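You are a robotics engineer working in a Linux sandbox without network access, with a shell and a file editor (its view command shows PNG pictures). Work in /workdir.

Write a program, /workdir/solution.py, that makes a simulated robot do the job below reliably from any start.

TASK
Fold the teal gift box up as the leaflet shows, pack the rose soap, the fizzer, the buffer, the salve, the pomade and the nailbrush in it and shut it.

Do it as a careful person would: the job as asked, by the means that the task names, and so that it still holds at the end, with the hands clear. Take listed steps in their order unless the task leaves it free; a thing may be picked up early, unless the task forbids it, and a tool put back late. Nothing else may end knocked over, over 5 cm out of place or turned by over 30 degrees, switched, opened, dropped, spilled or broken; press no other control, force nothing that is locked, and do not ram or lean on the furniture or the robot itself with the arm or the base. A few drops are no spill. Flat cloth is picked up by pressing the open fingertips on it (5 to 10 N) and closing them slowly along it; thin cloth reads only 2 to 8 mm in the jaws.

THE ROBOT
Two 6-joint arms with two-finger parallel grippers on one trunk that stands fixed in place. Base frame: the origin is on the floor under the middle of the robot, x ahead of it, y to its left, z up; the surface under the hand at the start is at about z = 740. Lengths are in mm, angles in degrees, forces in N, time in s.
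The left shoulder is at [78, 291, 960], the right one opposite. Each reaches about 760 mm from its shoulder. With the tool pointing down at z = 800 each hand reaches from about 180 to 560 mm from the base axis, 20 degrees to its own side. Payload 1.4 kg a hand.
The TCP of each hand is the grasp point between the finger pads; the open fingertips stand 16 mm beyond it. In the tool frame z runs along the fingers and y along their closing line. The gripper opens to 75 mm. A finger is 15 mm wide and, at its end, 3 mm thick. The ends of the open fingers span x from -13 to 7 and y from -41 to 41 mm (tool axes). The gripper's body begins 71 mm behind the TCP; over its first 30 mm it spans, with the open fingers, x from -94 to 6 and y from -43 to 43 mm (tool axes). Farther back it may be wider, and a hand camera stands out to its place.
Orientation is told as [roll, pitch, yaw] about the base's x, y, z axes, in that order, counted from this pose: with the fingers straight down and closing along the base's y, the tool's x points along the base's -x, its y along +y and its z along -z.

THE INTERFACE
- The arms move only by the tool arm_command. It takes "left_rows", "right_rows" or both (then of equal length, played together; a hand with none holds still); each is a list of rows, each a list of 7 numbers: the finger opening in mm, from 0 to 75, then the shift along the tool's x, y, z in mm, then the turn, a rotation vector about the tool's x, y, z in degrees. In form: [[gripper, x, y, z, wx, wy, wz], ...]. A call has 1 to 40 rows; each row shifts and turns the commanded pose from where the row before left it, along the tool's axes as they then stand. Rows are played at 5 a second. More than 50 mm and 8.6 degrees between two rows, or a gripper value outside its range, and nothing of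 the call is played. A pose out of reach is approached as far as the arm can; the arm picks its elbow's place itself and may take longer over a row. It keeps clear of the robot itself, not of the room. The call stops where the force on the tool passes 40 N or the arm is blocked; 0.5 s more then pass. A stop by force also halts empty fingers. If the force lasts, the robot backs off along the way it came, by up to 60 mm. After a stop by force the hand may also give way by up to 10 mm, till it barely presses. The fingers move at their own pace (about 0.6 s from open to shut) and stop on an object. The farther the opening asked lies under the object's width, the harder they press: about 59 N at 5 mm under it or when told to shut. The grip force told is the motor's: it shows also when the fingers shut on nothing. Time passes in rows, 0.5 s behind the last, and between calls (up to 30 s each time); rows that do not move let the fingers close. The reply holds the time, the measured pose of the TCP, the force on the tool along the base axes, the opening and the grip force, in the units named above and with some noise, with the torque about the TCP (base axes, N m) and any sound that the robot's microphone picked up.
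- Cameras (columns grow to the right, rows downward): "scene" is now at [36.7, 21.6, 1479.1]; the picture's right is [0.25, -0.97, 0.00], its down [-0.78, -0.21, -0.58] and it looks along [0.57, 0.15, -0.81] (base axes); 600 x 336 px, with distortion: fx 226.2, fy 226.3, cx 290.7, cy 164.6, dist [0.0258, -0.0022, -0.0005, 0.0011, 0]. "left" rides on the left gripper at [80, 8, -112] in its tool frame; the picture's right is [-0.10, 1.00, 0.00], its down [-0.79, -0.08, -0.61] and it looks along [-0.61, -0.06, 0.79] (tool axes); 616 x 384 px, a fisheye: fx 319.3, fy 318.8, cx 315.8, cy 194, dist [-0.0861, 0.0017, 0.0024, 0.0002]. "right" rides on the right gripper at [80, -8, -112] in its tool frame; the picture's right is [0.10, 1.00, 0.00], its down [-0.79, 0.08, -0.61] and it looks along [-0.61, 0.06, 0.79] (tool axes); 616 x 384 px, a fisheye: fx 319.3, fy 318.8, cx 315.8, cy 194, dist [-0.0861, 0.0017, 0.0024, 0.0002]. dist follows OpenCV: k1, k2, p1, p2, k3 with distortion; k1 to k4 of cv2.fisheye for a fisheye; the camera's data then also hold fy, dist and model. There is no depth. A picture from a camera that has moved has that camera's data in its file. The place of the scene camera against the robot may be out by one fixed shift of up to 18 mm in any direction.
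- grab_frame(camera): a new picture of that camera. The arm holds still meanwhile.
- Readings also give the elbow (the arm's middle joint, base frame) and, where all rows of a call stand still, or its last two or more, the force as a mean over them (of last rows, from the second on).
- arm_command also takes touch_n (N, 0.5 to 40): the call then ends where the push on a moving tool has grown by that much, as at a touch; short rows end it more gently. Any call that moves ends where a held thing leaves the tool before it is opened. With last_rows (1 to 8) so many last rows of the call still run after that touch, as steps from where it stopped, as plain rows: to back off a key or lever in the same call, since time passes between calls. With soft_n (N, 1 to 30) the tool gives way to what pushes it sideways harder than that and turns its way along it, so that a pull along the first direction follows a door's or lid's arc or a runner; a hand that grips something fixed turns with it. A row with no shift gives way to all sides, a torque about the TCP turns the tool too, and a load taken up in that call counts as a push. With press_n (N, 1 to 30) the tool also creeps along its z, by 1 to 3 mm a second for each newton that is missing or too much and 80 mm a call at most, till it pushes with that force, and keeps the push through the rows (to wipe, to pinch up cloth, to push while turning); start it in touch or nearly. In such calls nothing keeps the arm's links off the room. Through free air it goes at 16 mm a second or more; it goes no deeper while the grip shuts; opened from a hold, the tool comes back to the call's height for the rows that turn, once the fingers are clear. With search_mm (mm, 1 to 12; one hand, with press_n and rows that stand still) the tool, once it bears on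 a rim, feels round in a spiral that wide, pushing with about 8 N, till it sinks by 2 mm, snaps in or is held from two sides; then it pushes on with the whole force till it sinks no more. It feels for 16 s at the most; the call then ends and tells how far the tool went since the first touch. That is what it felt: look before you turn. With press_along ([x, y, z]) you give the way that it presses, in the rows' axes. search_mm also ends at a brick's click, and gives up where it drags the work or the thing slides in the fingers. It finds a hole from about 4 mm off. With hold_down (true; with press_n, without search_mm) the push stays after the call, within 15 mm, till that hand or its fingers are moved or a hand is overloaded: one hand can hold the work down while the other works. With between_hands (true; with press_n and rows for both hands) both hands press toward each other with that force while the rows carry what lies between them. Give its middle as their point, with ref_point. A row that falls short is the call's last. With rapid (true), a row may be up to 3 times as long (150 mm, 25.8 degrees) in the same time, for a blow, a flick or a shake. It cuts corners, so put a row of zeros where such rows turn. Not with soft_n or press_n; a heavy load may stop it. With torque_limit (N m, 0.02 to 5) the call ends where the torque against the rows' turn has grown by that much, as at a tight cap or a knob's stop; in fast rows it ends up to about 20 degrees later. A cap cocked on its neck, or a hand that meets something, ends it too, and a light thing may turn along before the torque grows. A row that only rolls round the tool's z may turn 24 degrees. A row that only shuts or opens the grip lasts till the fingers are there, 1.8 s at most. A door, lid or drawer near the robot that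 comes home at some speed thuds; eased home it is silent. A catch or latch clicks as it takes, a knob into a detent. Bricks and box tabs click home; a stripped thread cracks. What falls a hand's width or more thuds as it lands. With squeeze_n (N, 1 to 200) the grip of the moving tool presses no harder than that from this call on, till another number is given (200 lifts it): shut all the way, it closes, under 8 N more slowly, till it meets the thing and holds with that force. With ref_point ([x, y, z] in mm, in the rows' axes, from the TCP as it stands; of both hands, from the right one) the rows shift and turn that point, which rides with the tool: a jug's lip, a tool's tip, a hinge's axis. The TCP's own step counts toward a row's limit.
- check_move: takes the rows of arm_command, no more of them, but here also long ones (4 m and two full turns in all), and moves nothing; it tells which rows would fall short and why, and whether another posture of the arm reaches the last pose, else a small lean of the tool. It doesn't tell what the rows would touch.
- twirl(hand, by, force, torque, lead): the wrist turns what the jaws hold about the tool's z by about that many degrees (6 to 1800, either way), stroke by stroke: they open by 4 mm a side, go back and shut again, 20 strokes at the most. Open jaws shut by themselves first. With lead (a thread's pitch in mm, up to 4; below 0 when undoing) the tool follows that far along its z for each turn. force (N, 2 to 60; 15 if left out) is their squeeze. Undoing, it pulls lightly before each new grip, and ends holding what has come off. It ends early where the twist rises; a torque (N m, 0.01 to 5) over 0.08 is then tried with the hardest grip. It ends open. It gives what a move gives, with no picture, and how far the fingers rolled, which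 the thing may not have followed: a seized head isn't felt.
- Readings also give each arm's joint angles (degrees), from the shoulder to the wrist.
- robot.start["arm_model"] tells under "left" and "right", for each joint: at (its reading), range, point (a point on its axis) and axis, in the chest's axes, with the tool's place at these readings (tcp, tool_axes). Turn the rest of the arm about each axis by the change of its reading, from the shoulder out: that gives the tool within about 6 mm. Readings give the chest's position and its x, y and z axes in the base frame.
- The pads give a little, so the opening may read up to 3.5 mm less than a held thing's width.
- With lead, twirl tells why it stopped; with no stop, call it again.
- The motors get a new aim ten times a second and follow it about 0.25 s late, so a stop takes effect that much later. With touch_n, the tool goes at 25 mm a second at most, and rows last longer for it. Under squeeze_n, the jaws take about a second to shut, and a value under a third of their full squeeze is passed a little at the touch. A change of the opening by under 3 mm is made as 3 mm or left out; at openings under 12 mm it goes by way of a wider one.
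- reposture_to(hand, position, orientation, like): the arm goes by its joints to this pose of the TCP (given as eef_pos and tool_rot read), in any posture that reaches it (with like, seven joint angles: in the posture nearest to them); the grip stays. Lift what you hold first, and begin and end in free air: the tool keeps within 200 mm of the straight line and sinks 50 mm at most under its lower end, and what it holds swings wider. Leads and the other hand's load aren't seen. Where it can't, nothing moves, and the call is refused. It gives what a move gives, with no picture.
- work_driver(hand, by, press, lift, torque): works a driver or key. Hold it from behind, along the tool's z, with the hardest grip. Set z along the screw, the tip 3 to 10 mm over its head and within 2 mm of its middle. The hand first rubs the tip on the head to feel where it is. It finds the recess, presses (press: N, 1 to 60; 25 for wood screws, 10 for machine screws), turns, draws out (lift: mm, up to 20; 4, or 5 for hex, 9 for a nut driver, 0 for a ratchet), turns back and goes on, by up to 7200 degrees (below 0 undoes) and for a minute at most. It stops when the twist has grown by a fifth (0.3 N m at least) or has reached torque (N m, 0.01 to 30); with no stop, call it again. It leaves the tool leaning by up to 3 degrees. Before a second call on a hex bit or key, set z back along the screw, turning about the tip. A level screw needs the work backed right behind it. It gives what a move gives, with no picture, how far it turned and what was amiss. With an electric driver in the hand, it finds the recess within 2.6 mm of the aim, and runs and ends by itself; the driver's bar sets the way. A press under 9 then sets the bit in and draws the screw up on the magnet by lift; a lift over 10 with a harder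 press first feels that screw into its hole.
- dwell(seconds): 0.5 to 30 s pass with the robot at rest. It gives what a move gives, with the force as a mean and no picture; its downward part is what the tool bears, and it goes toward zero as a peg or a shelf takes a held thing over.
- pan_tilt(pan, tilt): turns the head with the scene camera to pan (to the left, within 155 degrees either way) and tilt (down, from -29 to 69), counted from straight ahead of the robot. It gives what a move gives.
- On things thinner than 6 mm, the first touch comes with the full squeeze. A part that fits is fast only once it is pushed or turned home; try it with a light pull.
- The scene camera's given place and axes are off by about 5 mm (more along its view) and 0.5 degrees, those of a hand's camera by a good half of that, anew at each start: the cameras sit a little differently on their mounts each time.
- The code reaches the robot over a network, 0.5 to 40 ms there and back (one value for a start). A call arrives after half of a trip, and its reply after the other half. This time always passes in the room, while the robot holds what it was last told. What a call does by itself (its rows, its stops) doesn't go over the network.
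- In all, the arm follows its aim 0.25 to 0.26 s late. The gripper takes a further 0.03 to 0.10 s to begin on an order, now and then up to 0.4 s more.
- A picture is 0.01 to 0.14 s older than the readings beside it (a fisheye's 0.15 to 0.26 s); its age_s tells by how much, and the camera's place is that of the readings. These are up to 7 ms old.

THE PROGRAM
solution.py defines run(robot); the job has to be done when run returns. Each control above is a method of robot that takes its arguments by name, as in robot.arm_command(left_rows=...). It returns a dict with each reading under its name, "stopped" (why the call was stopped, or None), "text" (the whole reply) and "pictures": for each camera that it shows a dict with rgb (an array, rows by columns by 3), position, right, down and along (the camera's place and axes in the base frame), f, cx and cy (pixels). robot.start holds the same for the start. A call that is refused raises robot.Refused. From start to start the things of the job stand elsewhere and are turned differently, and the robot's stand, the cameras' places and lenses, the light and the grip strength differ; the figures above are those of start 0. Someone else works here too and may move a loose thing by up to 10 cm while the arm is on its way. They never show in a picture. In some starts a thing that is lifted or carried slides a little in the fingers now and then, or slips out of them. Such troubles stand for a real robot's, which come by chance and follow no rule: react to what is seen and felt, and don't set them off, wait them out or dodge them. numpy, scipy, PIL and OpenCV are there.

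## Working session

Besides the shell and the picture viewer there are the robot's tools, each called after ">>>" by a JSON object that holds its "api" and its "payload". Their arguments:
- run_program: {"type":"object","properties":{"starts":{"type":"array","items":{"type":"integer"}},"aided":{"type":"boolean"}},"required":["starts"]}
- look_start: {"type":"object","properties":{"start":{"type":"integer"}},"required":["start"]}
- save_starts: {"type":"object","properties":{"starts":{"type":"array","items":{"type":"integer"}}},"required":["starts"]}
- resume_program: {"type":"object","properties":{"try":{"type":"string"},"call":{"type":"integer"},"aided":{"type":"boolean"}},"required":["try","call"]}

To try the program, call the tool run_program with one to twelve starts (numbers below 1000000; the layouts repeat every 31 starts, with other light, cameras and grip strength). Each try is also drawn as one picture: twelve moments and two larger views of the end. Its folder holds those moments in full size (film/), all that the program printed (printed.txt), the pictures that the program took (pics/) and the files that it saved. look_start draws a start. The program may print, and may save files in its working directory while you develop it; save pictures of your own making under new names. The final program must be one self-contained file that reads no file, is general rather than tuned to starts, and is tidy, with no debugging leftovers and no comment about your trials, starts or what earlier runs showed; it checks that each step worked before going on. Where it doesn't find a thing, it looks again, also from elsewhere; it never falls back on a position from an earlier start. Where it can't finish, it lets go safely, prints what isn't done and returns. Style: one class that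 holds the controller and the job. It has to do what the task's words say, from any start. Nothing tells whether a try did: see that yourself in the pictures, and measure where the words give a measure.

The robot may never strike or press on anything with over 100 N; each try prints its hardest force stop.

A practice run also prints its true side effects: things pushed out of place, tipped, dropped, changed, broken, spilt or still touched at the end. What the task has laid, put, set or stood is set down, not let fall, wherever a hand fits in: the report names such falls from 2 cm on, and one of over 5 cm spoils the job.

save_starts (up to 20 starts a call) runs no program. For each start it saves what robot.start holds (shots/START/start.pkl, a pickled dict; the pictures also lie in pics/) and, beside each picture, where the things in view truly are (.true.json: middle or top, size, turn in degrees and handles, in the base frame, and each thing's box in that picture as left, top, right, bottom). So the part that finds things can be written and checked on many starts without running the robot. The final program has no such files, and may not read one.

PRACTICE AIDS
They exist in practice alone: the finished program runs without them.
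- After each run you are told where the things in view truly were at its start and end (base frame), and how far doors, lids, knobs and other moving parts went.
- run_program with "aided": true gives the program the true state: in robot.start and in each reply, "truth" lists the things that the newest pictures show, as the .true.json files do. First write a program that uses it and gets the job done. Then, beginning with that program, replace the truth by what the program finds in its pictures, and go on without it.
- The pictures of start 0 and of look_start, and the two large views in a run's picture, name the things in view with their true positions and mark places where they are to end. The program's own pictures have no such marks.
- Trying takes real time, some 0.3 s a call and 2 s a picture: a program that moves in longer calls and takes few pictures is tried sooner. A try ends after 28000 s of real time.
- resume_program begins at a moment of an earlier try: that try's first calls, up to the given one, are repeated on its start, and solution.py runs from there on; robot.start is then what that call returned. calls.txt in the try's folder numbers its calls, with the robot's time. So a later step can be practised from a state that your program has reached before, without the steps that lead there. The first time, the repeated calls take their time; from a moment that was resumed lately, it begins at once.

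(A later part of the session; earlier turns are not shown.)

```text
truly, at the end (base frame, mm): teal gift box middle [390.0, -84.0, 741.0], turned 0.0 degrees; teal gift box inside top [390.0, -83.0, 743.0], turned 0.0 degrees; buffer middle [444.0, -56.0, 753.0], turned 89.0 degrees; pomade middle [389.0, -53.0, 752.0], turned 68.0 degrees; nailbrush middle [332.0, -56.0, 753.0], turned 89.0 degrees; teal gift box left front ear middle [322.0, -163.0, 766.0], turned to 89.6 degrees (shut 90.0, open 0.0); teal gift box wall top middle [390.0, -163.0, 791.0], turned to 88.0 degrees (shut 90.0, open 0.0); teal gift box front wall middle [390.0, -166.0, 766.0], turned to 89.4 degrees (shut 90.0, open 0.0); teal gift box inner wall middle [390.0, -159.0, 767.0], turned to 91.1 degrees (shut 90.0, open 0.0); teal gift box lid flap middle [390.0, -155.0, 768.0], turned to 86.2 degrees (shut 90.0, open 0.0)
truly, parts that move: teal gift box left front ear turns from 90 (shut) to 0 (open) degrees: -0 at the start, -12.4 to 143.6 on the way, 89.6 at the end; teal gift box lid flap turns from 90 (shut) to 0 (open) degrees: 0 at the start, 0 to 101.7 on the way, 86.2 at the end; teal gift box inner wall turns from 90 (shut) to 0 (open) degrees: -0 at the start, -0 to 125.1 on the way, 91.1 at the end; teal gift box wall top turns from 90 (shut) to 0 (open) degrees: -0 at the start, -0.5 to 89.5 on the way, 88 at the end; teal gift box front wall turns from 90 (shut) to 0 (open) degrees: -0 at the start, -0.7 to 92.7 on the way, 89.4 at the end; teal gift box left side turns from 90 (shut) to 0 (open) degrees: 0 at the start, 0 to 140.5 on the way, 89.2 at the end; teal gift box lid turns from 90 (shut) to 0 (open) degrees: 0 at the start, -0.4 to 93.5 on the way, 93.5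 at the end; teal gift box right lid wing turns from 90 (shut) to 0 (open) degrees: 0 at the start, 0 to 165.5 on the way, 90.9 at the end
DONE 919 check_hold: the nailbrush is not hel; 1002 check_hold: the rose soap is not hel

start 321: the program ran to its end; ended at 2222 s after 1185 calls; force stops 0; side effects: none; picture: runs/101_start321/film.png
truly, at the start (base frame, mm): teal gift box middle [423.0, -20.0, 741.0], turned 1.0 degrees; rose soap middle [379.0, -350.0, 750.0], turned 11.0 degrees; teal gift box inside top [423.0, -19.0, 743.0], turned 1.0 degrees; fizzer middle [521.0, -285.0, 750.0], turned -5.0 degrees; buffer middle [522.0, 473.0, 750.0], turned -28.0 degrees; salve middle [588.0, -413.0, 749.0], turned 2.0 degrees; pomade middle [288.0, 306.0, 749.0], turned -44.0 degrees; nailbrush middle [656.0, 193.0, 750.0], turned 163.0 degrees; teal gift box left lid wing middle [307.0, 188.0, 741.0], turned to 0.0 degrees (shut 90.0, open 0.0); teal gift box left front ear middle [304.0, -130.0, 741.0], turned to -0.0 degrees (shut 90.0, open 0.0); teal gift box left back ear middle [300.0, 83.0, 741.0], turned to 0.0 degrees (shut 90.0, open 0.0); teal gift box lid middle [418.0, 187.0, 741.0], turned to 0.0 degrees (shut 90.0, open 0.0); teal gift box back wall middle [421.0, 86.0, 741.0], turned to -0.0 degrees (shut 90.0, open 0.0); teal gift box left side middle [302.0, -23.0, 741.0], turned to 0.0 degrees (shut 90.0, open 0.0); teal gift box wall top middle [426.0, -154.0, 741.0], turned to -0.0 degrees (shut 90.0, open 0.0); teal gift box inner wall middle [427.0, -182.0, 741.0], turned to -0.0 degrees (shut 90.0, open 0.0)
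truly, at the end (base frame, mm): teal gift box middle [389.0, -75.0, 741.0], turned 0.0 degrees; buffer middle [441.0, -51.0, 753.0], turned -90.0 degrees; pomade middle [386.0, -45.0, 752.0], turned -44.0 degrees; nailbrush middle [331.0, -48.0, 753.0], turned 89.0 degrees; teal gift box left front ear middle [321.0, -153.0, 766.0], turned to 89.6 degrees (shut 90.0, open 0.0); teal gift box wall top middle [388.0, -154.0, 791.0], turned to 88.8 degrees (shut 90.0, open 0.0); teal gift box front wall middle [388.0, -157.0, 766.0], turned to 89.4 degrees (shut 90.0, open 0.0)
truly, parts that move: teal gift box left lid wing turns from 90 (shut) to 0 (open) degrees: 0 at the start, 0 to 162.2 on the way, 91.2 at the end; teal gift box left front ear turns from 90 (shut) to 0 (open) degrees: -0 at the start, -0.4 to 144.4 on the way, 89.6 at the end; teal gift box left back ear turns from 90 (shut) to 0 (open) degrees: 0 at the start, -0.4 to 172 on the way, 89.4 at the end; teal gift box lid turns from 90 (shut) to 0 (open) degrees: 0 at the start, -0.6 to 94.7 on the way, 94.7 at the end; teal gift box back wall turns from 90 (shut) to 0 (open) degrees: -0 at the start, -1.3 to 90.5 on the way, 87.5 at the end; teal gift box left side turns from 90 (shut) to 0 (open) degrees: 0 at the start, 0 to 129.4 on the way, 89.3 at the end; teal gift box wall top turns from 90 (shut) to 0 (open) degrees: -0 at the start, -0.4 to 90.2 on the way, 88.8 at the end; teal gift box inner wall turns from 90 (shut) to 0 (open) degrees: -0 at the start, -0 to 125.7 on the way, 90.3 at the end
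DONE 1002 check_hold: the fizzer is not held

start 330: the program ran to its end; ended at 2006 s after 1051 calls; force stops 0; side effects: none; picture: runs/101_start330/film.png
truly, at the start (base frame, mm): teal gift box middle [438.0, -115.0, 741.0], turned 24.0 degrees; rose soap middle [334.0, -404.0, 750.0], turned -77.0 degrees; teal gift box inside top [438.0, -113.0, 743.0], turned 24.0 degrees; fizzer middle [428.0, -369.0, 750.0], turned -168.0 degrees; buffer middle [549.0, 118.0, 750.0], turned 8.0 degrees; salve middle [296.0, -290.0, 749.0], turned -123.0 degrees; pomade middle [289.0, 243.0, 749.0], turned -172.0 degrees; nailbrush middle [328.0, 423.0, 750.0], turned 144.0 degrees; teal gift box left side middle [328.0, -165.0, 741.0], turned to 0.0 degrees (shut 90.0, open 0.0); teal gift box left front ear middle [373.0, -263.0, 741.0], turned to -0.0 degrees (shut 90.0, open 0.0); teal gift box left back ear middle [285.0, -69.0, 741.0], turned to 0.0 degrees (shut 90.0, open 0.0); teal gift box front wall middle [482.0, -212.0, 741.0], turned to -0.0 degrees (shut 90.0, open 0.0); teal gift box wall top middle [494.0, -237.0, 741.0], turned to -0.0 degrees (shut 90.0, open 0.0); teal gift box inner wall middle [505.0, -262.0, 741.0], turned to -0.0 degrees (shut 90.0, open 0.0); teal gift box back wall middle [394.0, -18.0, 741.0], turned to -0.0 degrees (shut 90.0, open 0.0); teal gift box left lid wing middle [250.0, 31.0, 741.0], turned to 0.0 degrees (shut 90.0, open 0.0)
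truly, at the end (base frame, mm): teal gift box middle [389.0, -89.0, 741.0], turned -1.0 degrees; teal gift box inside top [389.0, -87.0, 743.0], turned -1.0 degrees; buffer middle [442.0, -63.0, 753.0], turned -92.0 degrees; pomade middle [387.0, -54.0, 752.0], turned 96.0 degrees; nailbrush middle [332.0, -61.0, 753.0], turned 88.0 degrees; teal gift box left front ear middle [320.0, -166.0, 766.0], turned to 89.6 degrees (shut 90.0, open 0.0); teal gift box wall top middle [387.0, -168.0, 791.0], turned to 88.3 degrees (shut 90.0, open 0.0); teal gift box front wall middle [387.0, -171.0, 766.0], turned to 89.4 degrees (shut 90.0, open 0.0); teal gift box inner wall middle [387.0, -164.0, 767.0], turned to 90.8 degrees (shut 90.0, open 0.0)
truly, parts that move: teal gift box left side turns from 90 (shut) to 0 (open) degrees: 0 at the start, 0 to 135.9 on the way, 89.3 at the end; teal gift box left front ear turns from 90 (shut) to 0 (open) degrees: -0 at the start, -2.9 to 146.1 on the way, 89.6 at the end; teal gift box left back ear turns from 90 (shut) to 0 (open) degrees: 0 at the start, -2.8 to 172 on the way, 89.5 at the end; teal gift box front wall turns from 90 (shut) to 0 (open) degrees: -0 at the start, -0.2 to 92.2 on the way, 89.4 at the end; teal gift box wall top turns from 90 (shut) to 0 (open) degrees: -0 at the start, -0.5 to 89.8 on the way, 88.3 at the end; teal gift box inner wall turns from 90 (shut) to 0 (open) degrees: -0 at the start, -0 to 126.8 on the way, 90.8 at the end; teal gift box back wall turns from 90 (shut) to 0 (open) degrees: -0 at the start, -0.8 to 90.6 on the way, 87.6 at the end; teal gift box left lid wing turns from 90 (shut) to 0 (open) degrees: 0 at the start, 0 to 159 on the way, 91.2 at the end
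DONE 105 check_hold: the pomade is not held

start 331: the program ran to its end; ended at 2224 s after 1180 calls; force stops 0; side effects: none; picture: runs/101_start331/film.png
truly, at the start (base frame, mm): teal gift box middle [424.0, -57.0, 741.0], turned 14.0 degrees; rose soap middle [290.0, -409.0, 750.0], turned -100.0 degrees; teal gift box inside top [423.0, -55.0, 743.0], turned 14.0 degrees; fizzer middle [593.0, -316.0, 750.0], turned -7.0 degrees; buffer middle [432.0, 324.0, 750.0], turned 82.0 degrees; salve middle [365.0, -339.0, 749.0], turned 76.0 degrees; pomade middle [294.0, 325.0, 749.0], turned 81.0 degrees; nailbrush middle [393.0, 405.0, 750.0], turned -23.0 degrees; teal gift box left front ear middle [331.0, -190.0, 741.0], turned to -0.0 degrees (shut 90.0, open 0.0); teal gift box inner wall middle [462.0, -214.0, 741.0], turned to -0.0 degrees (shut 90.0, open 0.0); teal gift box wall top middle [455.0, -187.0, 741.0], turned to -0.0 degrees (shut 90.0, open 0.0); teal gift box front wall middle [449.0, -160.0, 741.0], turned to -0.0 degrees (shut 90.0, open 0.0); teal gift box left lid wing middle [266.0, 121.0, 741.0], turned to 0.0 degrees (shut 90.0, open 0.0); teal gift box lid middle [375.0, 144.0, 741.0], turned to 0.0 degrees (shut 90.0, open 0.0); teal gift box left back ear middle [281.0, 17.0, 741.0], turned to 0.0 degrees (shut 90.0, open 0.0); teal gift box left side middle [306.0, -86.0, 741.0], turned to 0.0 degrees (shut 90.0, open 0.0)
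truly, at the end (base frame, mm): teal gift box middle [392.0, -82.0, 741.0], turned 0.0 degrees; teal gift box inside top [392.0, -80.0, 743.0], turned 0.0 degrees; buffer middle [444.0, -58.0, 753.0], turned -91.0 degrees; pomade middle [387.0, -51.0, 752.0], turned 81.0 degrees; nailbrush middle [334.0, -57.0, 753.0], turned -91.0 degrees; teal gift box left front ear middle [324.0, -160.0, 766.0], turned to 89.6 degrees (shut 90.0, open 0.0); teal gift box wall top middle [391.0, -161.0, 791.0], turned to 87.9 degrees (shut 90.0, open 0.0); teal gift box front wall middle [391.0, -164.0, 766.0], turned to 89.4 degrees (shut 90.0, open 0.0); teal gift box inner wall middle [391.0, -157.0, 767.0], turned to 91.3 degrees (shut 90.0, open 0.0); teal gift box lid flap middle [391.0, -152.0, 767.0], turned to 86.0 degrees (shut 90.0, open 0.0)
truly, parts that move: teal gift box left front ear turns from 90 (shut) to 0 (open) degrees: -0 at the start, -0.4 to 144.8 on the way, 89.6 at the end; teal gift box inner wall turns from 90 (shut) to 0 (open) degrees: -0 at the start, -0 to 125.4 on the way, 91.3 at the end; teal gift box wall top turns from 90 (shut) to 0 (open) degrees: -0 at the start, -0.4 to 89.3 on the way, 87.9 at the end; teal gift box front wall turns from 90 (shut) to 0 (open) degrees: -0 at the start, -1.1 to 91.8 on the way, 89.4 at the end; teal gift box left lid wing turns from 90 (shut) to 0 (open) degrees: 0 at the start, 0 to 160.3 on the way, 91.4 at the end; teal gift box lid turns from 90 (shut) to 0 (open) degrees: 0 at the start, -0.6 to 93.7 on the way, 93.7 at the end; teal gift box left back ear turns from 90 (shut) to 0 (open) degrees: 0 at the start, -0.4 to 172 on the way, 89.5 at the end; teal gift box left side turns from 90 (shut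) to 0 (open) degrees: 0 at the start, 0 to 130.3 on the way, 89.2 at the end
DONE 132 check_hold: the rose soap is not hel; 204 inspect: the fizzer is not where

start 332: the program ran to its end; ended at 2096 s after 1091 calls; force stops 0; side effects: none; picture: runs/101_start332/film.png
truly, at the start (base frame, mm): teal gift box middle [485.0, -43.0, 741.0], turned 24.0 degrees; rose soap middle [529.0, -315.0, 750.0], turned -180.0 degrees; teal gift box inside top [484.0, -41.0, 743.0], turned 24.0 degrees; fizzer middle [374.0, -251.0, 750.0], turned -115.0 degrees; buffer middle [338.0, 372.0, 750.0], turned 32.0 degrees; salve middle [656.0, -262.0, 749.0], turned 178.0 degrees; pomade middle [517.0, 337.0, 749.0], turned -15.0 degrees; nailbrush middle [629.0, 409.0, 750.0], turned 33.0 degrees; teal gift box left lid wing middle [297.0, 103.0, 741.0], turned to 0.0 degrees (shut 90.0, open 0.0); teal gift box lid middle [399.0, 146.0, 741.0], turned to -0.0 degrees (shut 90.0, open 0.0); teal gift box lid flap middle [360.0, 234.0, 741.0], turned to 0.0 degrees (shut 90.0, open 0.0); teal gift box left back ear middle [331.0, 4.0, 741.0], turned to 0.0 degrees (shut 90.0, open 0.0); teal gift box back wall middle [441.0, 54.0, 741.0], turned to -0.0 degrees (shut 90.0, open 0.0); teal gift box right lid wing middle [499.0, 194.0, 741.0], turned to 0.0 degrees (shut 90.0, open 0.0); teal gift box left side middle [374.0, -93.0, 741.0], turned to 0.0 degrees (shut 90.0, open 0.0); teal gift box right back ear middle [552.0, 103.0, 741.0], turned to 0.0 degrees (shut 90.0, open 0.0)
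truly, at the end (base frame, mm): teal gift box middle [392.0, -81.0, 741.0], turned 0.0 degrees; buffer middle [446.0, -53.0, 753.0], turned -90.0 degrees; pomade middle [388.0, -52.0, 752.0], turned -105.0 degrees; nailbrush middle [334.0, -58.0, 753.0], turned -90.0 degrees; teal gift box left front ear middle [324.0, -159.0, 766.0], turned to 89.6 degrees (shut 90.0, open 0.0); teal gift box wall top middle [392.0, -159.0, 791.0], turned to 88.5 degrees (shut 90.0, open 0.0); teal gift box front wall middle [392.0, -163.0, 766.0], turned to 89.4 degrees (shut 90.0, open 0.0); teal gift box inner wall middle [392.0, -155.0, 767.0], turned to 90.7 degrees (shut 90.0, open 0.0); teal gift box lid flap middle [392.0, -151.0, 768.0], turned to 86.4 degrees (shut 90.0, open 0.0)
truly, parts that move: teal gift box left lid wing turns from 90 (shut) to 0 (open) degrees: 0 at the start, 0 to 162.6 on the way, 88.5 at the end; teal gift box lid turns from 90 (shut) to 0 (open) degrees: -0 at the start, -0.8 to 93.2 on the way, 93.2 at the end; teal gift box lid flap turns from 90 (shut) to 0 (open) degrees: 0 at the start, 0 to 102 on the way, 86.4 at the end; teal gift box left back ear turns from 90 (shut) to 0 (open) degrees: 0 at the start, -10 to 172 on the way, 89.4 at the end; teal gift box back wall turns from 90 (shut) to 0 (open) degrees: -0 at the start, -0.3 to 90.6 on the way, 87.5 at the end; teal gift box right lid wing turns from 90 (shut) to 0 (open) degrees: 0 at the start, 0 to 163 on the way, 88.3 at the end; teal gift box left side turns from 90 (shut) to 0 (open) degrees: 0 at the start, 0 to 139.6 on the way, 89.2 at the end; teal gift box right back ear turns from 90 (shut) to 0 (open) degrees: 0 at the start, -16.2 to 172 on the way, 89.4 at the end
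DONE 966 inspect: the rose soap is not whe

start 333: the program ran to its end; ended at 2813 s after 1479 calls; force stops 0; side effects: none; picture: runs/101_start333/film.png
truly, at the start (base frame, mm): teal gift box middle [322.0, -19.0, 741.0], turned -17.0 degrees; rose soap middle [451.0, -259.0, 750.0], turned -160.0 degrees; teal gift box inside top [322.0, -17.0, 743.0], turned -17.0 degrees; fizzer middle [342.0, -286.0, 750.0], turned 41.0 degrees; buffer middle [554.0, 273.0, 750.0], turned 144.0 degrees; salve middle [539.0, -29.0, 749.0], turned -43.0 degrees; pomade middle [429.0, 356.0, 749.0], turned -35.0 degrees; nailbrush middle [518.0, 419.0, 750.0], turned -116.0 degrees; teal gift box lid middle [383.0, 179.0, 741.0], turned to 0.0 degrees (shut 90.0, open 0.0); teal gift box front wall middle [291.0, -120.0, 741.0], turned to -0.0 degrees (shut 90.0, open 0.0); teal gift box wall top middle [283.0, -147.0, 741.0], turned to -0.0 degrees (shut 90.0, open 0.0); teal gift box left lid wing middle [278.0, 215.0, 741.0], turned to 0.0 degrees (shut 90.0, open 0.0); teal gift box back wall middle [353.0, 83.0, 741.0], turned to -0.0 degrees (shut 90.0, open 0.0); teal gift box inner wall middle [274.0, -173.0, 741.0], turned to 0.0 degrees (shut 90.0, open 0.0); teal gift box lid flap middle [411.0, 272.0, 741.0], turned to 0.0 degrees (shut 90.0, open 0.0); teal gift box right front ear middle [406.0, -157.0, 741.0], turned to -0.0 degrees (shut 90.0, open 0.0)
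truly, at the end (base frame, mm): teal gift box middle [376.0, 7.0, 741.0], turned 0.0 degrees; rose soap middle [441.0, -322.0, 750.0], turned -161.0 degrees; teal gift box inside top [376.0, 9.0, 743.0], turned 0.0 degrees; fizzer middle [310.0, -301.0, 750.0], turned 39.0 degrees; buffer middle [430.0, 32.0, 753.0], turned 89.0 degrees; salve middle [528.0, -254.0, 749.0], turned -73.0 degrees; pomade middle [373.0, 39.0, 752.0], turned -125.0 degrees; nailbrush middle [315.0, 41.0, 753.0], turned 90.0 degrees; teal gift box lid flap middle [377.0, 262.0, 867.0], turned to 57.3 degrees (shut 90.0, open 0.0); teal gift box left lid wing middle [285.0, 189.0, 825.0], turned to 91.1 degrees (shut 90.0, open 0.0); teal gift box lid middle [377.0, 196.0, 807.0], turned to -0.4 degrees (shut 90.0, open 0.0); teal gift box right lid wing middle [467.0, 189.0, 825.0], turned to 94.6 degrees (shut 90.0, open 0.0)
truly, parts that move: teal gift box lid turns from 90 (shut) to 0 (open) degrees: 0 at the start, -0.4 to 13 on the way, -0.4 at the end; teal gift box front wall turns from 90 (shut) to 0 (open) degrees: -0 at the start, -0.7 to 94.4 on the way, 89.5 at the end; teal gift box wall top turns from 90 (shut) to 0 (open) degrees: -0 at the start, -0.2 to 88.5 on the way, 82.2 at the end; teal gift box left lid wing turns from 90 (shut) to 0 (open) degrees: 0 at the start, 0 to 162.2 on the way, 91.1 at the end; teal gift box back wall turns from 90 (shut) to 0 (open) degrees: -0 at the start, -1.5 to 90.6 on the way, 31.8 at the end; teal gift box inner wall turns from 90 (shut) to 0 (open) degrees: 0 at the start, 0 to 125.3 on the way, 96.8 at the end; teal gift box lid flap turns from 90 (shut) to 0 (open) degrees: 0 at the start, 0 to 109.5 on the way, 57.3 at the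 end; teal gift box right front ear turns from 90 (shut) to 0 (open) degrees: -0 at the start, -3.5 to 146.5 on the way, 89.6 at the end
FAILED in pack 1479 AssertionError('gave up') 131 check_hold: the rose soap is not hel; 297 slide_blank: the blank does not slide; 406 slide_blank: the blank does not slide; 1188 pack_item: the box is not where it ; 1224 pack_item: the box is not where it ; 1258 pack_item: the box is not where it ; 1291 pack_item: the box is not where it ; 1325 pack_item: the box is not where it

start 336: the program ran to its end; ended at 2213 s after 1180 calls; force stops 0; side effects: none; picture: runs/101_start336/film.png
truly, at the start (base frame, mm): teal gift box middle [428.0, -28.0, 741.0], turned -19.0 degrees; rose soap middle [345.0, -325.0, 750.0], turned -145.0 degrees; teal gift box inside top [428.0, -27.0, 743.0], turned -19.0 degrees; fizzer middle [366.0, -415.0, 750.0], turned 95.0 degrees; buffer middle [367.0, 319.0, 750.0], turned -167.0 degrees; salve middle [626.0, -275.0, 749.0], turned -129.0 degrees; pomade middle [290.0, 409.0, 749.0], turned -52.0 degrees; nailbrush middle [624.0, 444.0, 750.0], turned -140.0 degrees; teal gift box left lid wing middle [392.0, 207.0, 741.0], turned to 0.0 degrees (shut 90.0, open 0.0); teal gift box left back ear middle [348.0, 111.0, 741.0], turned to 0.0 degrees (shut 90.0, open 0.0); teal gift box lid middle [495.0, 168.0, 741.0], turned to 0.0 degrees (shut 90.0, open 0.0); teal gift box back wall middle [462.0, 72.0, 741.0], turned to -0.0 degrees (shut 90.0, open 0.0); teal gift box left side middle [313.0, 11.0, 741.0], turned to 0.0 degrees (shut 90.0, open 0.0); teal gift box lid flap middle [527.0, 259.0, 741.0], turned to 0.0 degrees (shut 90.0, open 0.0); teal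 gift box right lid wing middle [601.0, 134.0, 741.0], turned to 0.0 degrees (shut 90.0, open 0.0); teal gift box right back ear middle [577.0, 32.0, 741.0], turned to 0.0 degrees (shut 90.0, open 0.0)
truly, at the end (base frame, mm): teal gift box middle [382.0, -87.0, 741.0], turned -1.0 degrees; teal gift box inside top [382.0, -85.0, 743.0], turned -1.0 degrees; buffer middle [435.0, -62.0, 753.0], turned 89.0 degrees; pomade middle [379.0, -53.0, 752.0], turned -53.0 degrees; nailbrush middle [325.0, -59.0, 753.0], turned -91.0 degrees; teal gift box left front ear middle [314.0, -165.0, 766.0], turned to 89.6 degrees (shut 90.0, open 0.0); teal gift box wall top middle [381.0, -166.0, 791.0], turned to 88.1 degrees (shut 90.0, open 0.0); teal gift box front wall middle [381.0, -169.0, 766.0], turned to 89.4 degrees (shut 90.0, open 0.0); teal gift box inner wall middle [381.0, -162.0, 767.0], turned to 91.1 degrees (shut 90.0, open 0.0)
truly, parts that move: teal gift box left lid wing turns from 90 (shut) to 0 (open) degrees: 0 at the start, 0 to 163 on the way, 93.1 at the end; teal gift box left back ear turns from 90 (shut) to 0 (open) degrees: 0 at the start, -15 to 172 on the way, 89.5 at the end; teal gift box lid turns from 90 (shut) to 0 (open) degrees: 0 at the start, -0.4 to 94.9 on the way, 94.9 at the end; teal gift box back wall turns from 90 (shut) to 0 (open) degrees: -0 at the start, -0.4 to 90.6 on the way, 87.5 at the end; teal gift box left side turns from 90 (shut) to 0 (open) degrees: 0 at the start, 0 to 141.8 on the way, 89.2 at the end; teal gift box lid flap turns from 90 (shut) to 0 (open) degrees: 0 at the start, 0 to 102.6 on the way, 84.8 at the end; teal gift box right lid wing turns from 90 (shut) to 0 (open) degrees: 0 at the start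, 0 to 168.8 on the way, 95 at the end; teal gift box right back ear turns from 90 (shut) to 0 (open) degrees: 0 at the start, -14 to 172 on the way, 89.5 at the end
DONE

start 340: the program ran to its end; ended at 815 s after 434 calls; force stops 0; side effects: none; picture: runs/101_start340/film.png
truly, at the start (base frame, mm): teal gift box middle [328.0, -76.0, 741.0], turned 29.0 degrees; rose soap middle [327.0, -360.0, 750.0], turned 6.0 degrees; teal gift box inside top [327.0, -74.0, 743.0], turned 29.0 degrees; fizzer middle [580.0, -359.0, 750.0], turned -53.0 degrees; buffer middle [447.0, 211.0, 750.0], turned 110.0 degrees; salve middle [231.0, -329.0, 749.0], turned -160.0 degrees; pomade middle [405.0, 289.0, 749.0], turned 28.0 degrees; nailbrush middle [440.0, 395.0, 750.0], turned 18.0 degrees; teal gift box front wall middle [380.0, -168.0, 741.0], turned to -0.0 degrees (shut 90.0, open 0.0); teal gift box wall top middle [394.0, -193.0, 741.0], turned to -0.0 degrees (shut 90.0, open 0.0); teal gift box inner wall middle [407.0, -217.0, 741.0], turned to -0.0 degrees (shut 90.0, open 0.0); teal gift box left front ear middle [275.0, -229.0, 741.0], turned to -0.0 degrees (shut 90.0, open 0.0); teal gift box left side middle [222.0, -135.0, 741.0], turned to 0.0 degrees (shut 90.0, open 0.0); teal gift box right front ear middle [486.0, -110.0, 741.0], turned to -0.0 degrees (shut 90.0, open 0.0); teal gift box right side middle [434.0, -16.0, 741.0], turned to 0.0 degrees (shut 90.0, open 0.0); teal gift box back wall middle [276.0, 17.0, 741.0], turned to -0.0 degrees (shut 90.0, open 0.0)
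truly, at the end (base frame, mm): teal gift box middle [294.0, -94.0, 742.0], turned 27.0 degrees; rose soap middle [327.0, -360.0, 750.0], turned 6.0 degrees; teal gift box inside top [293.0, -92.0, 743.0], turned 27.0 degrees; fizzer middle [447.0, -295.0, 750.0], turned -90.0 degrees; buffer middle [345.0, 374.0, 750.0], turned 179.0 degrees; salve middle [508.0, -263.0, 749.0], turned -70.0 degrees; pomade middle [517.0, 306.0, 749.0], turned 28.0 degrees; nailbrush middle [440.0, 395.0, 750.0], turned 18.0 degrees; teal gift box left front ear middle [236.0, -245.0, 742.0], turned to 0.0 degrees (shut 90.0, open 0.0); teal gift box inner wall middle [368.0, -237.0, 742.0], turned to -0.0 degrees (shut 90.0, open 0.0); teal gift box wall top middle [356.0, -213.0, 742.0], turned to -0.0 degrees (shut 90.0, open 0.0); teal gift box front wall middle [343.0, -188.0, 742.0], turned to 0.0 degrees (shut 90.0, open 0.0); teal gift box lid flap middle [154.0, 176.0, 742.0], turned to 0.0 degrees (shut 90.0, open 0.0); teal gift box left side middle [186.0, -149.0, 742.0], turned to 0.0 degrees (shut 90.0, open 0.0); teal gift box right lid wing middle [296.0, 144.0, 742.0], turned to 0.1 degrees (shut 90.0, open 0.0)
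truly, parts that move: teal gift box front wall turns from 90 (shut) to 0 (open) degrees: -0 at the start, -0 to -0 on the way, 0 at the end; teal gift box wall top turns from 90 (shut) to 0 (open) degrees: -0 at the start, -0 to -0 on the way, -0 at the end; teal gift box inner wall turns from 90 (shut) to 0 (open) degrees: -0 at the start, -0 to -0 on the way, -0 at the end; teal gift box left front ear turns from 90 (shut) to 0 (open) degrees: -0 at the start, -0 to -0 on the way, 0 at the end; teal gift box left side turns from 90 (shut) to 0 (open) degrees: 0 at the start, 0 to 0 on the way, 0 at the end; teal gift box right front ear turns from 90 (shut) to 0 (open) degrees: -0 at the start, -0 to -0 on the way, 0 at the end; teal gift box right side turns from 90 (shut) to 0 (open) degrees: 0 at the start, 0 to 0 on the way, 0 at the end; teal gift box back wall turns from 90 (shut) to 0 (open) degrees: -0 at the start, -0 to -0 on the way, -0 at the end
FAILED in far_wall 434 AssertionError('gave up') 222 slide_blank: an arm fell short of its; 248 slide_blank: an arm fell short of its; 274 slide_blank: an arm fell short of its; 300 slide_blank: an arm fell short of its; 326 slide_blank: an arm fell short of its; 351 slide_blank: an arm fell short of its; 376 slide_blank: an arm fell short of its; 401 slide_blank: an arm fell short of its

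start 319: the program ran to its end; ended at 2329 s after 1237 calls; force stops 0; side effects: none; picture: runs/101_start319/film.png
truly, at the start (base frame, mm): teal gift box middle [508.0, -153.0, 741.0], turned -10.0 degrees; rose soap middle [376.0, -388.0, 750.0], turned -158.0 degrees; teal gift box inside top [509.0, -151.0, 743.0], turned -10.0 degrees; fizzer middle [592.0, -390.0, 750.0], turned -36.0 degrees; buffer middle [524.0, 260.0, 750.0], turned -82.0 degrees; salve middle [492.0, -395.0, 749.0], turned 113.0 degrees; pomade middle [770.0, 147.0, 749.0], turned 130.0 degrees; nailbrush middle [405.0, 222.0, 750.0], turned 69.0 degrees; teal gift box left back ear middle [408.0, -28.0, 741.0], turned to 0.0 degrees (shut 90.0, open 0.0); teal gift box left lid wing middle [436.0, 74.0, 741.0], turned to 0.0 degrees (shut 90.0, open 0.0); teal gift box left side middle [389.0, -132.0, 741.0], turned to 0.0 degrees (shut 90.0, open 0.0); teal gift box back wall middle [527.0, -48.0, 741.0], turned to -0.0 degrees (shut 90.0, open 0.0); teal gift box lid middle [544.0, 52.0, 741.0], turned to 0.0 degrees (shut 90.0, open 0.0); teal gift box left front ear middle [371.0, -237.0, 741.0], turned to -0.0 degrees (shut 90.0, open 0.0); teal gift box lid flap middle [561.0, 147.0, 741.0], turned to 0.0 degrees (shut 90.0, open 0.0); teal gift box inner wall middle [480.0, -312.0, 741.0], turned to 0.0 degrees (shut 90.0, open 0.0)
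truly, at the end (base frame, mm): teal gift box middle [430.0, -77.0, 741.0], turned 0.0 degrees; teal gift box inside top [430.0, -75.0, 743.0], turned 0.0 degrees; buffer middle [484.0, -51.0, 753.0], turned -90.0 degrees; pomade middle [426.0, -41.0, 752.0], turned 42.0 degrees; nailbrush middle [372.0, -47.0, 753.0], turned -90.0 degrees; teal gift box left front ear middle [363.0, -155.0, 766.0], turned to 89.6 degrees (shut 90.0, open 0.0); teal gift box wall top middle [430.0, -155.0, 791.0], turned to 88.0 degrees (shut 90.0, open 0.0)
truly, parts that move: teal gift box left back ear turns from 90 (shut) to 0 (open) degrees: 0 at the start, -9.5 to 172 on the way, 89.5 at the end; teal gift box left lid wing turns from 90 (shut) to 0 (open) degrees: 0 at the start, 0 to 164.7 on the way, 90.3 at the end; teal gift box left side turns from 90 (shut) to 0 (open) degrees: 0 at the start, 0 to 139.2 on the way, 89.6 at the end; teal gift box back wall turns from 90 (shut) to 0 (open) degrees: -0 at the start, -0.7 to 90.6 on the way, 87.6 at the end; teal gift box lid turns from 90 (shut) to 0 (open) degrees: 0 at the start, -0.6 to 94.8 on the way, 94.8 at the end; teal gift box left front ear turns from 90 (shut) to 0 (open) degrees: -0 at the start, -9.5 to 146.9 on the way, 89.6 at the end; teal gift box lid flap turns from 90 (shut) to 0 (open) degrees: 0 at the start, 0 to 103.4 on the way, 84.9 at the end; teal gift box inner wall turns from 90 (shut) to 0 (open) degrees: 0 at the start, 0 to 127.3 on the way, 91.1 at the end
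DONE
```

```bash
cd /workdir && ls && wc -l src/*.py && cat runs/101_start340/trace.txt | cut -c1-220 | head -120
```

```text
__pycache__
af.py
ai.py
ai2.py
al.py
bak_087
bak_088
bak_089
bak_091
bak_092
bak_094
bak_100
build.py
cal31.pkl
cal_by_layout.pkl
calb0.pkl
calb13.pkl
calb31.pkl
calb4.pkl
cals.pkl
cals.py
cam.py
cc.py
dev
e0.py
e1.py
e2.py
e3_rise.py
e4.py
e5.py
e6.py
e7.py
ed.py
eg.py
eg2.py
ends.py
ev.py
evc.py
final.sh
fl.py
flatfit.py
fo.py
fs.py
hg.py
hg2.py
hg3.py
hg4.py
items_data.py
jumps.py
jumps2.py
last.sh
le.py
lib.py
log.pkl
lt.py
mk.sh
mock.py
mont.py
mx.py
pics
r9.py
rc.py
rch.py
replay.py
ri.py
rk.py
runs
shots
sight.pkl
solution.py
src
start0
sub.py
sv.py
t1.py
t10.py
t11.py
t12.py
t13.py
t14.py
t15.py
t16.py
t17.py
t18.py
t19.py
t2.py
t20.py
t21.py
t22.py
t23.py
t24.py
t25.py
t26.py
t27.py
t28.py
t29.py
t2b.py
t3.py
t30.py
t31.py
t3b.py
t4.py
t5.py
t6.py
t7.py
t8.py
t9.py
tc.py
tr.py
v
v1.py
v2.py
v3.py
vf.py
vl.py
wr.py
x1.py
x2.py
   489 src/a_head.py
   124 src/a_items.py
   281 src/b_motion.py
   214 src/c_sight.py
   264 src/d_fold.py
   352 src/e_tray.py
   301 src/f_items.py
    71 src/g_job.py
   136 src/z_dev.py
  2232 total

== calibrate 0 F339,-71/29 cal True 12 1.6 [-1.9  6.6] F339,-71/29 cal True 12 4.5 [ 8.2 38.7] F339,-71/29
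== clear_table 88 items 91 edge210 ros@336,-354/4 fiz@589,-353/120 sal@241,-324/0 pom@417,294/0 buf@459,217/100 nai@453,401/16
 [94 r 0.56 sal@238,-325/0] z-1 p-28 g35/36 f11 z+2 [114 r 0.46 sal@529,-258/0]
 items 118 edge210 ros@336,-354/4 fiz@589,-353/120 sal@520,-258/0 pom@417,294/0 buf@459,217/100 nai@453,401/16
 [121 l 0.78 pom@419,292/0] z-2 p8 g41/42 f10 z-1 [142 l 0.79 pom@530,310/0]
 items 146 edge210 ros@337,-355/4 fiz@589,-353/120 sal@520,-258/0 pom@530,312/0 buf@459,217/100 nai@453,401/16
 [149 l 0.74 buf@459,216/112] z-2 p8 g24/24 f12 z-0 [171 l 0.72 buf@359,380/0]
 items 175 edge210 ros@336,-354/4 fiz@589,-353/120 sal@520,-258/0 pom@530,312/0 buf@358,381/176 nai@453,400/16
 [178 r 0.76 fiz@607,-354/132] [181 r 0.77 fiz@607,-358/124] [184 r 0.77 fiz@607,-357/36] z-2 p14 g36/36 f13 z+2 [204 r 0.76 fiz@458,-290/0]
 items 208 edge210 ros@336,-354/4 fiz@458,-289/4 sal@520,-258/0 pom@530,312/0 buf@358,381/176 nai@453,400/16

== far_wall 208 F339,-71/29 look 216 r q0.99 
 look 219 l q0.81 
  !! 222 left hand out of reach, approached as far as the arm can: row 1 (row 1: the arm would meet the robot's body; short by 20.0 mm and 5.0 degrees)
Could not far_wall: an arm fell short of its way

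 MISHAP 222 an arm fell short of its way [('fold_side_wall', 1329), ('slide_blank', 1173)]
  !! 223 left hand out of reach, approached as far as the arm can: row 2 (row 2: the arm would meet the robot's body; short by 46.0 mm and 1.0 degrees)
 . 223 release l at -39 194 4 e 0 0 0 F 0 -0 0 g0/0 f0 
 . 224 release r at -35 -38 6 e -31 -12 2 F -3 -0 17 g0/0 f0 
 . 225 release r at -45 -41 66 e -40 -15 1 F -1 1 21 g0/0 f0 
 F333,-73/30 F333,-73/30 look 242 r q0.98 
 look 245 l q0.76 
  !! 248 left hand out of reach, approached as far as the arm can: row 1 (row 1: the arm would meet the robot's body; short by 20.0 mm and 5.0 degrees)
Could not far_wall: an arm fell short of its way

 MISHAP 248 an arm fell short of its way [('fold_side_wall', 1329), ('slide_blank', 1173)]
  !! 249 left hand out of reach, approached as far as the arm can: row 1 (row 1: the arm would meet the robot's body; short by 7.0 mm and 0.0 degrees)
 . 249 release l at -29 193 4 e 0 0 0 F -0 -0 -0 g0/0 f0 
 . 250 release r at -41 -32 6 e -36 -8 2 F -3 -1 20 g0/0 f0 
 . 251 release r at -51 -38 66 e -46 -13 1 F -1 -0 25 g0/0 f0 
 F327,-76/30 F327,-76/30 look 268 r q0.97 
 look 271 l q0.72 
  !! 274 left hand out of reach, approached as far as the arm can: row 1 (row 1: the arm would meet the robot's body; short by 21.0 mm and 5.0 degrees)
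Could not far_wall: an arm fell short of its way

 MISHAP 274 an arm fell short of its way [('fold_side_wall', 1329), ('slide_blank', 1173)]
  !! 275 left hand out of reach, approached as far as the arm can: row 1 (row 1: the arm would meet the robot's body; short by 15.0 mm and 0.0 degrees)
 . 275 release l at -18 193 4 e 0 0 0 F -0 0 -0 g0/0 f0 
 . 276 release r at -44 -31 5 e -41 -6 1 F -4 -1 25 g0/0 f0 
 . 277 release r at -57 -35 68 e -53 -10 2 F -2 -1 28 g0/0 f0 
 F320,-79/30 F320,-79/30 look 294 r q0.94 
 look 297 l q0.68 
  !! 300 left hand out of reach, approached as far as the arm can: row 1 (row 1: the arm would meet the robot's body; short by 21.0 mm and 5.0 degrees)
Could not far_wall: an arm fell short of its way

 MISHAP 300 an arm fell short of its way [('fold_side_wall', 1329), ('slide_blank', 1173)]
  !! 301 left hand out of reach, approached as far as the arm can: row 1 (row 1: the arm would meet the robot's body; short by 21.0 mm and 0.0 degrees)
 . 301 release l at -12 191 3 e 0 0 0 F 0 -0 0 g0/0 f0 
 . 302 release r at -53 -32 5 e -49 -5 1 F -5 -2 32 g0/0 f0 
 . 303 release r at -72 -39 67 e -65 -11 1 F -1 -1 35 g0/0 f0 
 F312,-84/29 F312,-84/29 look 320 r q0.95 
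 look 323 l q0.64 
  !! 326 left hand out of reach, approached as far as the arm can: row 1 (row 1: the arm would meet the robot's body; short by 19.0 mm and 5.0 degrees)
Could not far_wall: an arm fell short of its way

 MISHAP 326 an arm fell short of its way [('fold_side_wall', 1329), ('slide_blank', 1173)]
  !! 327 left hand out of reach, approached as far as the arm can: row 1 (row 1: the arm would meet the robot's body; short by 28.0 mm and 0.0 degrees)
 . 327 release l at -5 193 3 e 0 0 0 F -0 -0 -0 g0/0 f0 
  !! 328 right hand out of reach, approached as far as the arm can: row 2 (row 2: the arm would meet the robot's body; short by 7.0 mm and 0.0 degrees)
 . 328 release r at -15 -25 5 e 0 0 0 F -0 -0 -0 g0/0 f0 
 F307,-87/28 F308,-87/28 look 345 r q0.93 
 look 348 l q0.62 
  !! 351 left hand out of reach, approached as far as the arm can: row 1 (row 1: the arm would meet the robot's body; short by 20.0 mm and 5.0 degrees)
Could not far_wall: an arm fell short of its way

 MISHAP 351 an arm fell short of its way [('fold_side_wall', 1329), ('slide_blank', 1173)]
  !! 352 left hand out of reach, approached as far as the arm can: row 1 (row 1: the arm would meet the robot's body; short by 32.0 mm and 0.0 degrees)
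 . 352 release l at -2 194 3 e 0 0 0 F -0 -0 -0 g0/0 f0 
  !! 353 right hand out of reach, approached as far as the arm can: row 2 (row 2: the arm would meet the robot's body; short by 16.0 mm and 0.0 degrees)
 . 353 release r at -13 -27 5 e 0 0 0 F -0 -0 0 g0/0 f0 
 F307,-87/28 F307,-87/28 look 370 r q0.88 
 look 373 l q0.64 
  !! 376 left hand out of reach, approached as far as the arm can: row 1 (row 1: the arm would meet the robot's body; short by 19.0 mm and 5.0 degrees)
Could not far_wall: an arm fell short of its way

 MISHAP 376 an arm fell short of its way [('fold_side_wall', 1329), ('slide_blank', 1173)]
  !! 377 left hand out of reach, approached as far as the arm can: row 1 (row 1: the arm would meet the robot's body; short by 30.0 mm and 0.0 degrees)
 . 377 release l at -4 191 3 e 0 0 0 F -0 -0 -0 g0/0 f0 
  !! 378 right hand out of reach, approached as far as the arm can: row 2 (row 2: the arm would meet the robot's body; short by 23.0 mm and 0.0 degrees)
 . 378 release r at -11 -24 5 e 0 0 0 F 0 0 -0 g0/0 f0 
 F306,-88/28 F306,-88/28 look 395 r q0.93 
 look 398 l q0.61 
  !! 401 left hand out of reach, approached as far as the arm can: row 1 (row 1: the arm would meet the robot's body; short by 19.0 mm and 5.0 degrees)
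Could not far_wall: an arm fell short of its way

 MISHAP 401 an arm fell short of its way [('fold_side_wall', 1329), ('slide_blank', 1173)]
  !! 402 left hand out of reach, approached as far as the arm can: row 1 (row 1: the arm would meet the robot's body; short by 28.0 mm and 0.0 degrees)
 . 402 release l at -4 192 3 e 0 0 0 F 0 -0 -0 g0/0 f0 
  !! 403 right hand out of reach, approached as far as the arm can: row 2 (row 2: the arm would meet the robot's body; short by 23.0 mm and 0.0 degrees)
 . 403 release r at -12 -26 5 e 0 0 0 F -0 0 -0 g0/0 f0 
 F305,-88/27 F305,-89/27 look 420 r q0.92 
 look 423 l q0.62 
  !! 426 left hand out of reach, approached as far as the arm can: row 1 (row 1: the arm would meet the robot's body; short by 19.0 mm and 5.0 degrees)
Could not far_wall: an arm fell short of its way

 MISHAP 426 an arm fell short of its way [('fold_side_wall', 1329), ('slide_blank', 1173)]
  !! 427 left hand out of reach, approached as far as the arm can: row 1 (row 1: the arm would meet the robot's body; short by 28.0 mm and 0.0 degrees)
 . 427 release l at -3 192 3 e 0 0 0 F 0 -0 0 g0/0 f0 
  !! 428 right hand out of reach, approached as far as the arm can: row 2 (row 2: the arm would meet the robot's body; short by 28.0 mm and 1.0 degrees)
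 . 428 release r at -11 -24 5 e 0 0 0 F -0 0 -0 g0/0 f0 

FAILED 434 AssertionError('gave up') []
mishaps [(222, 'slide_blank: an arm fell short of its'), (248, 'slide_blank: an arm fell short of its'), (274, 'slide_blank: an arm fell short of its'), (300, 'slide_blank: an arm fell short of its'), (326, 'slide_blank:
last {}
```

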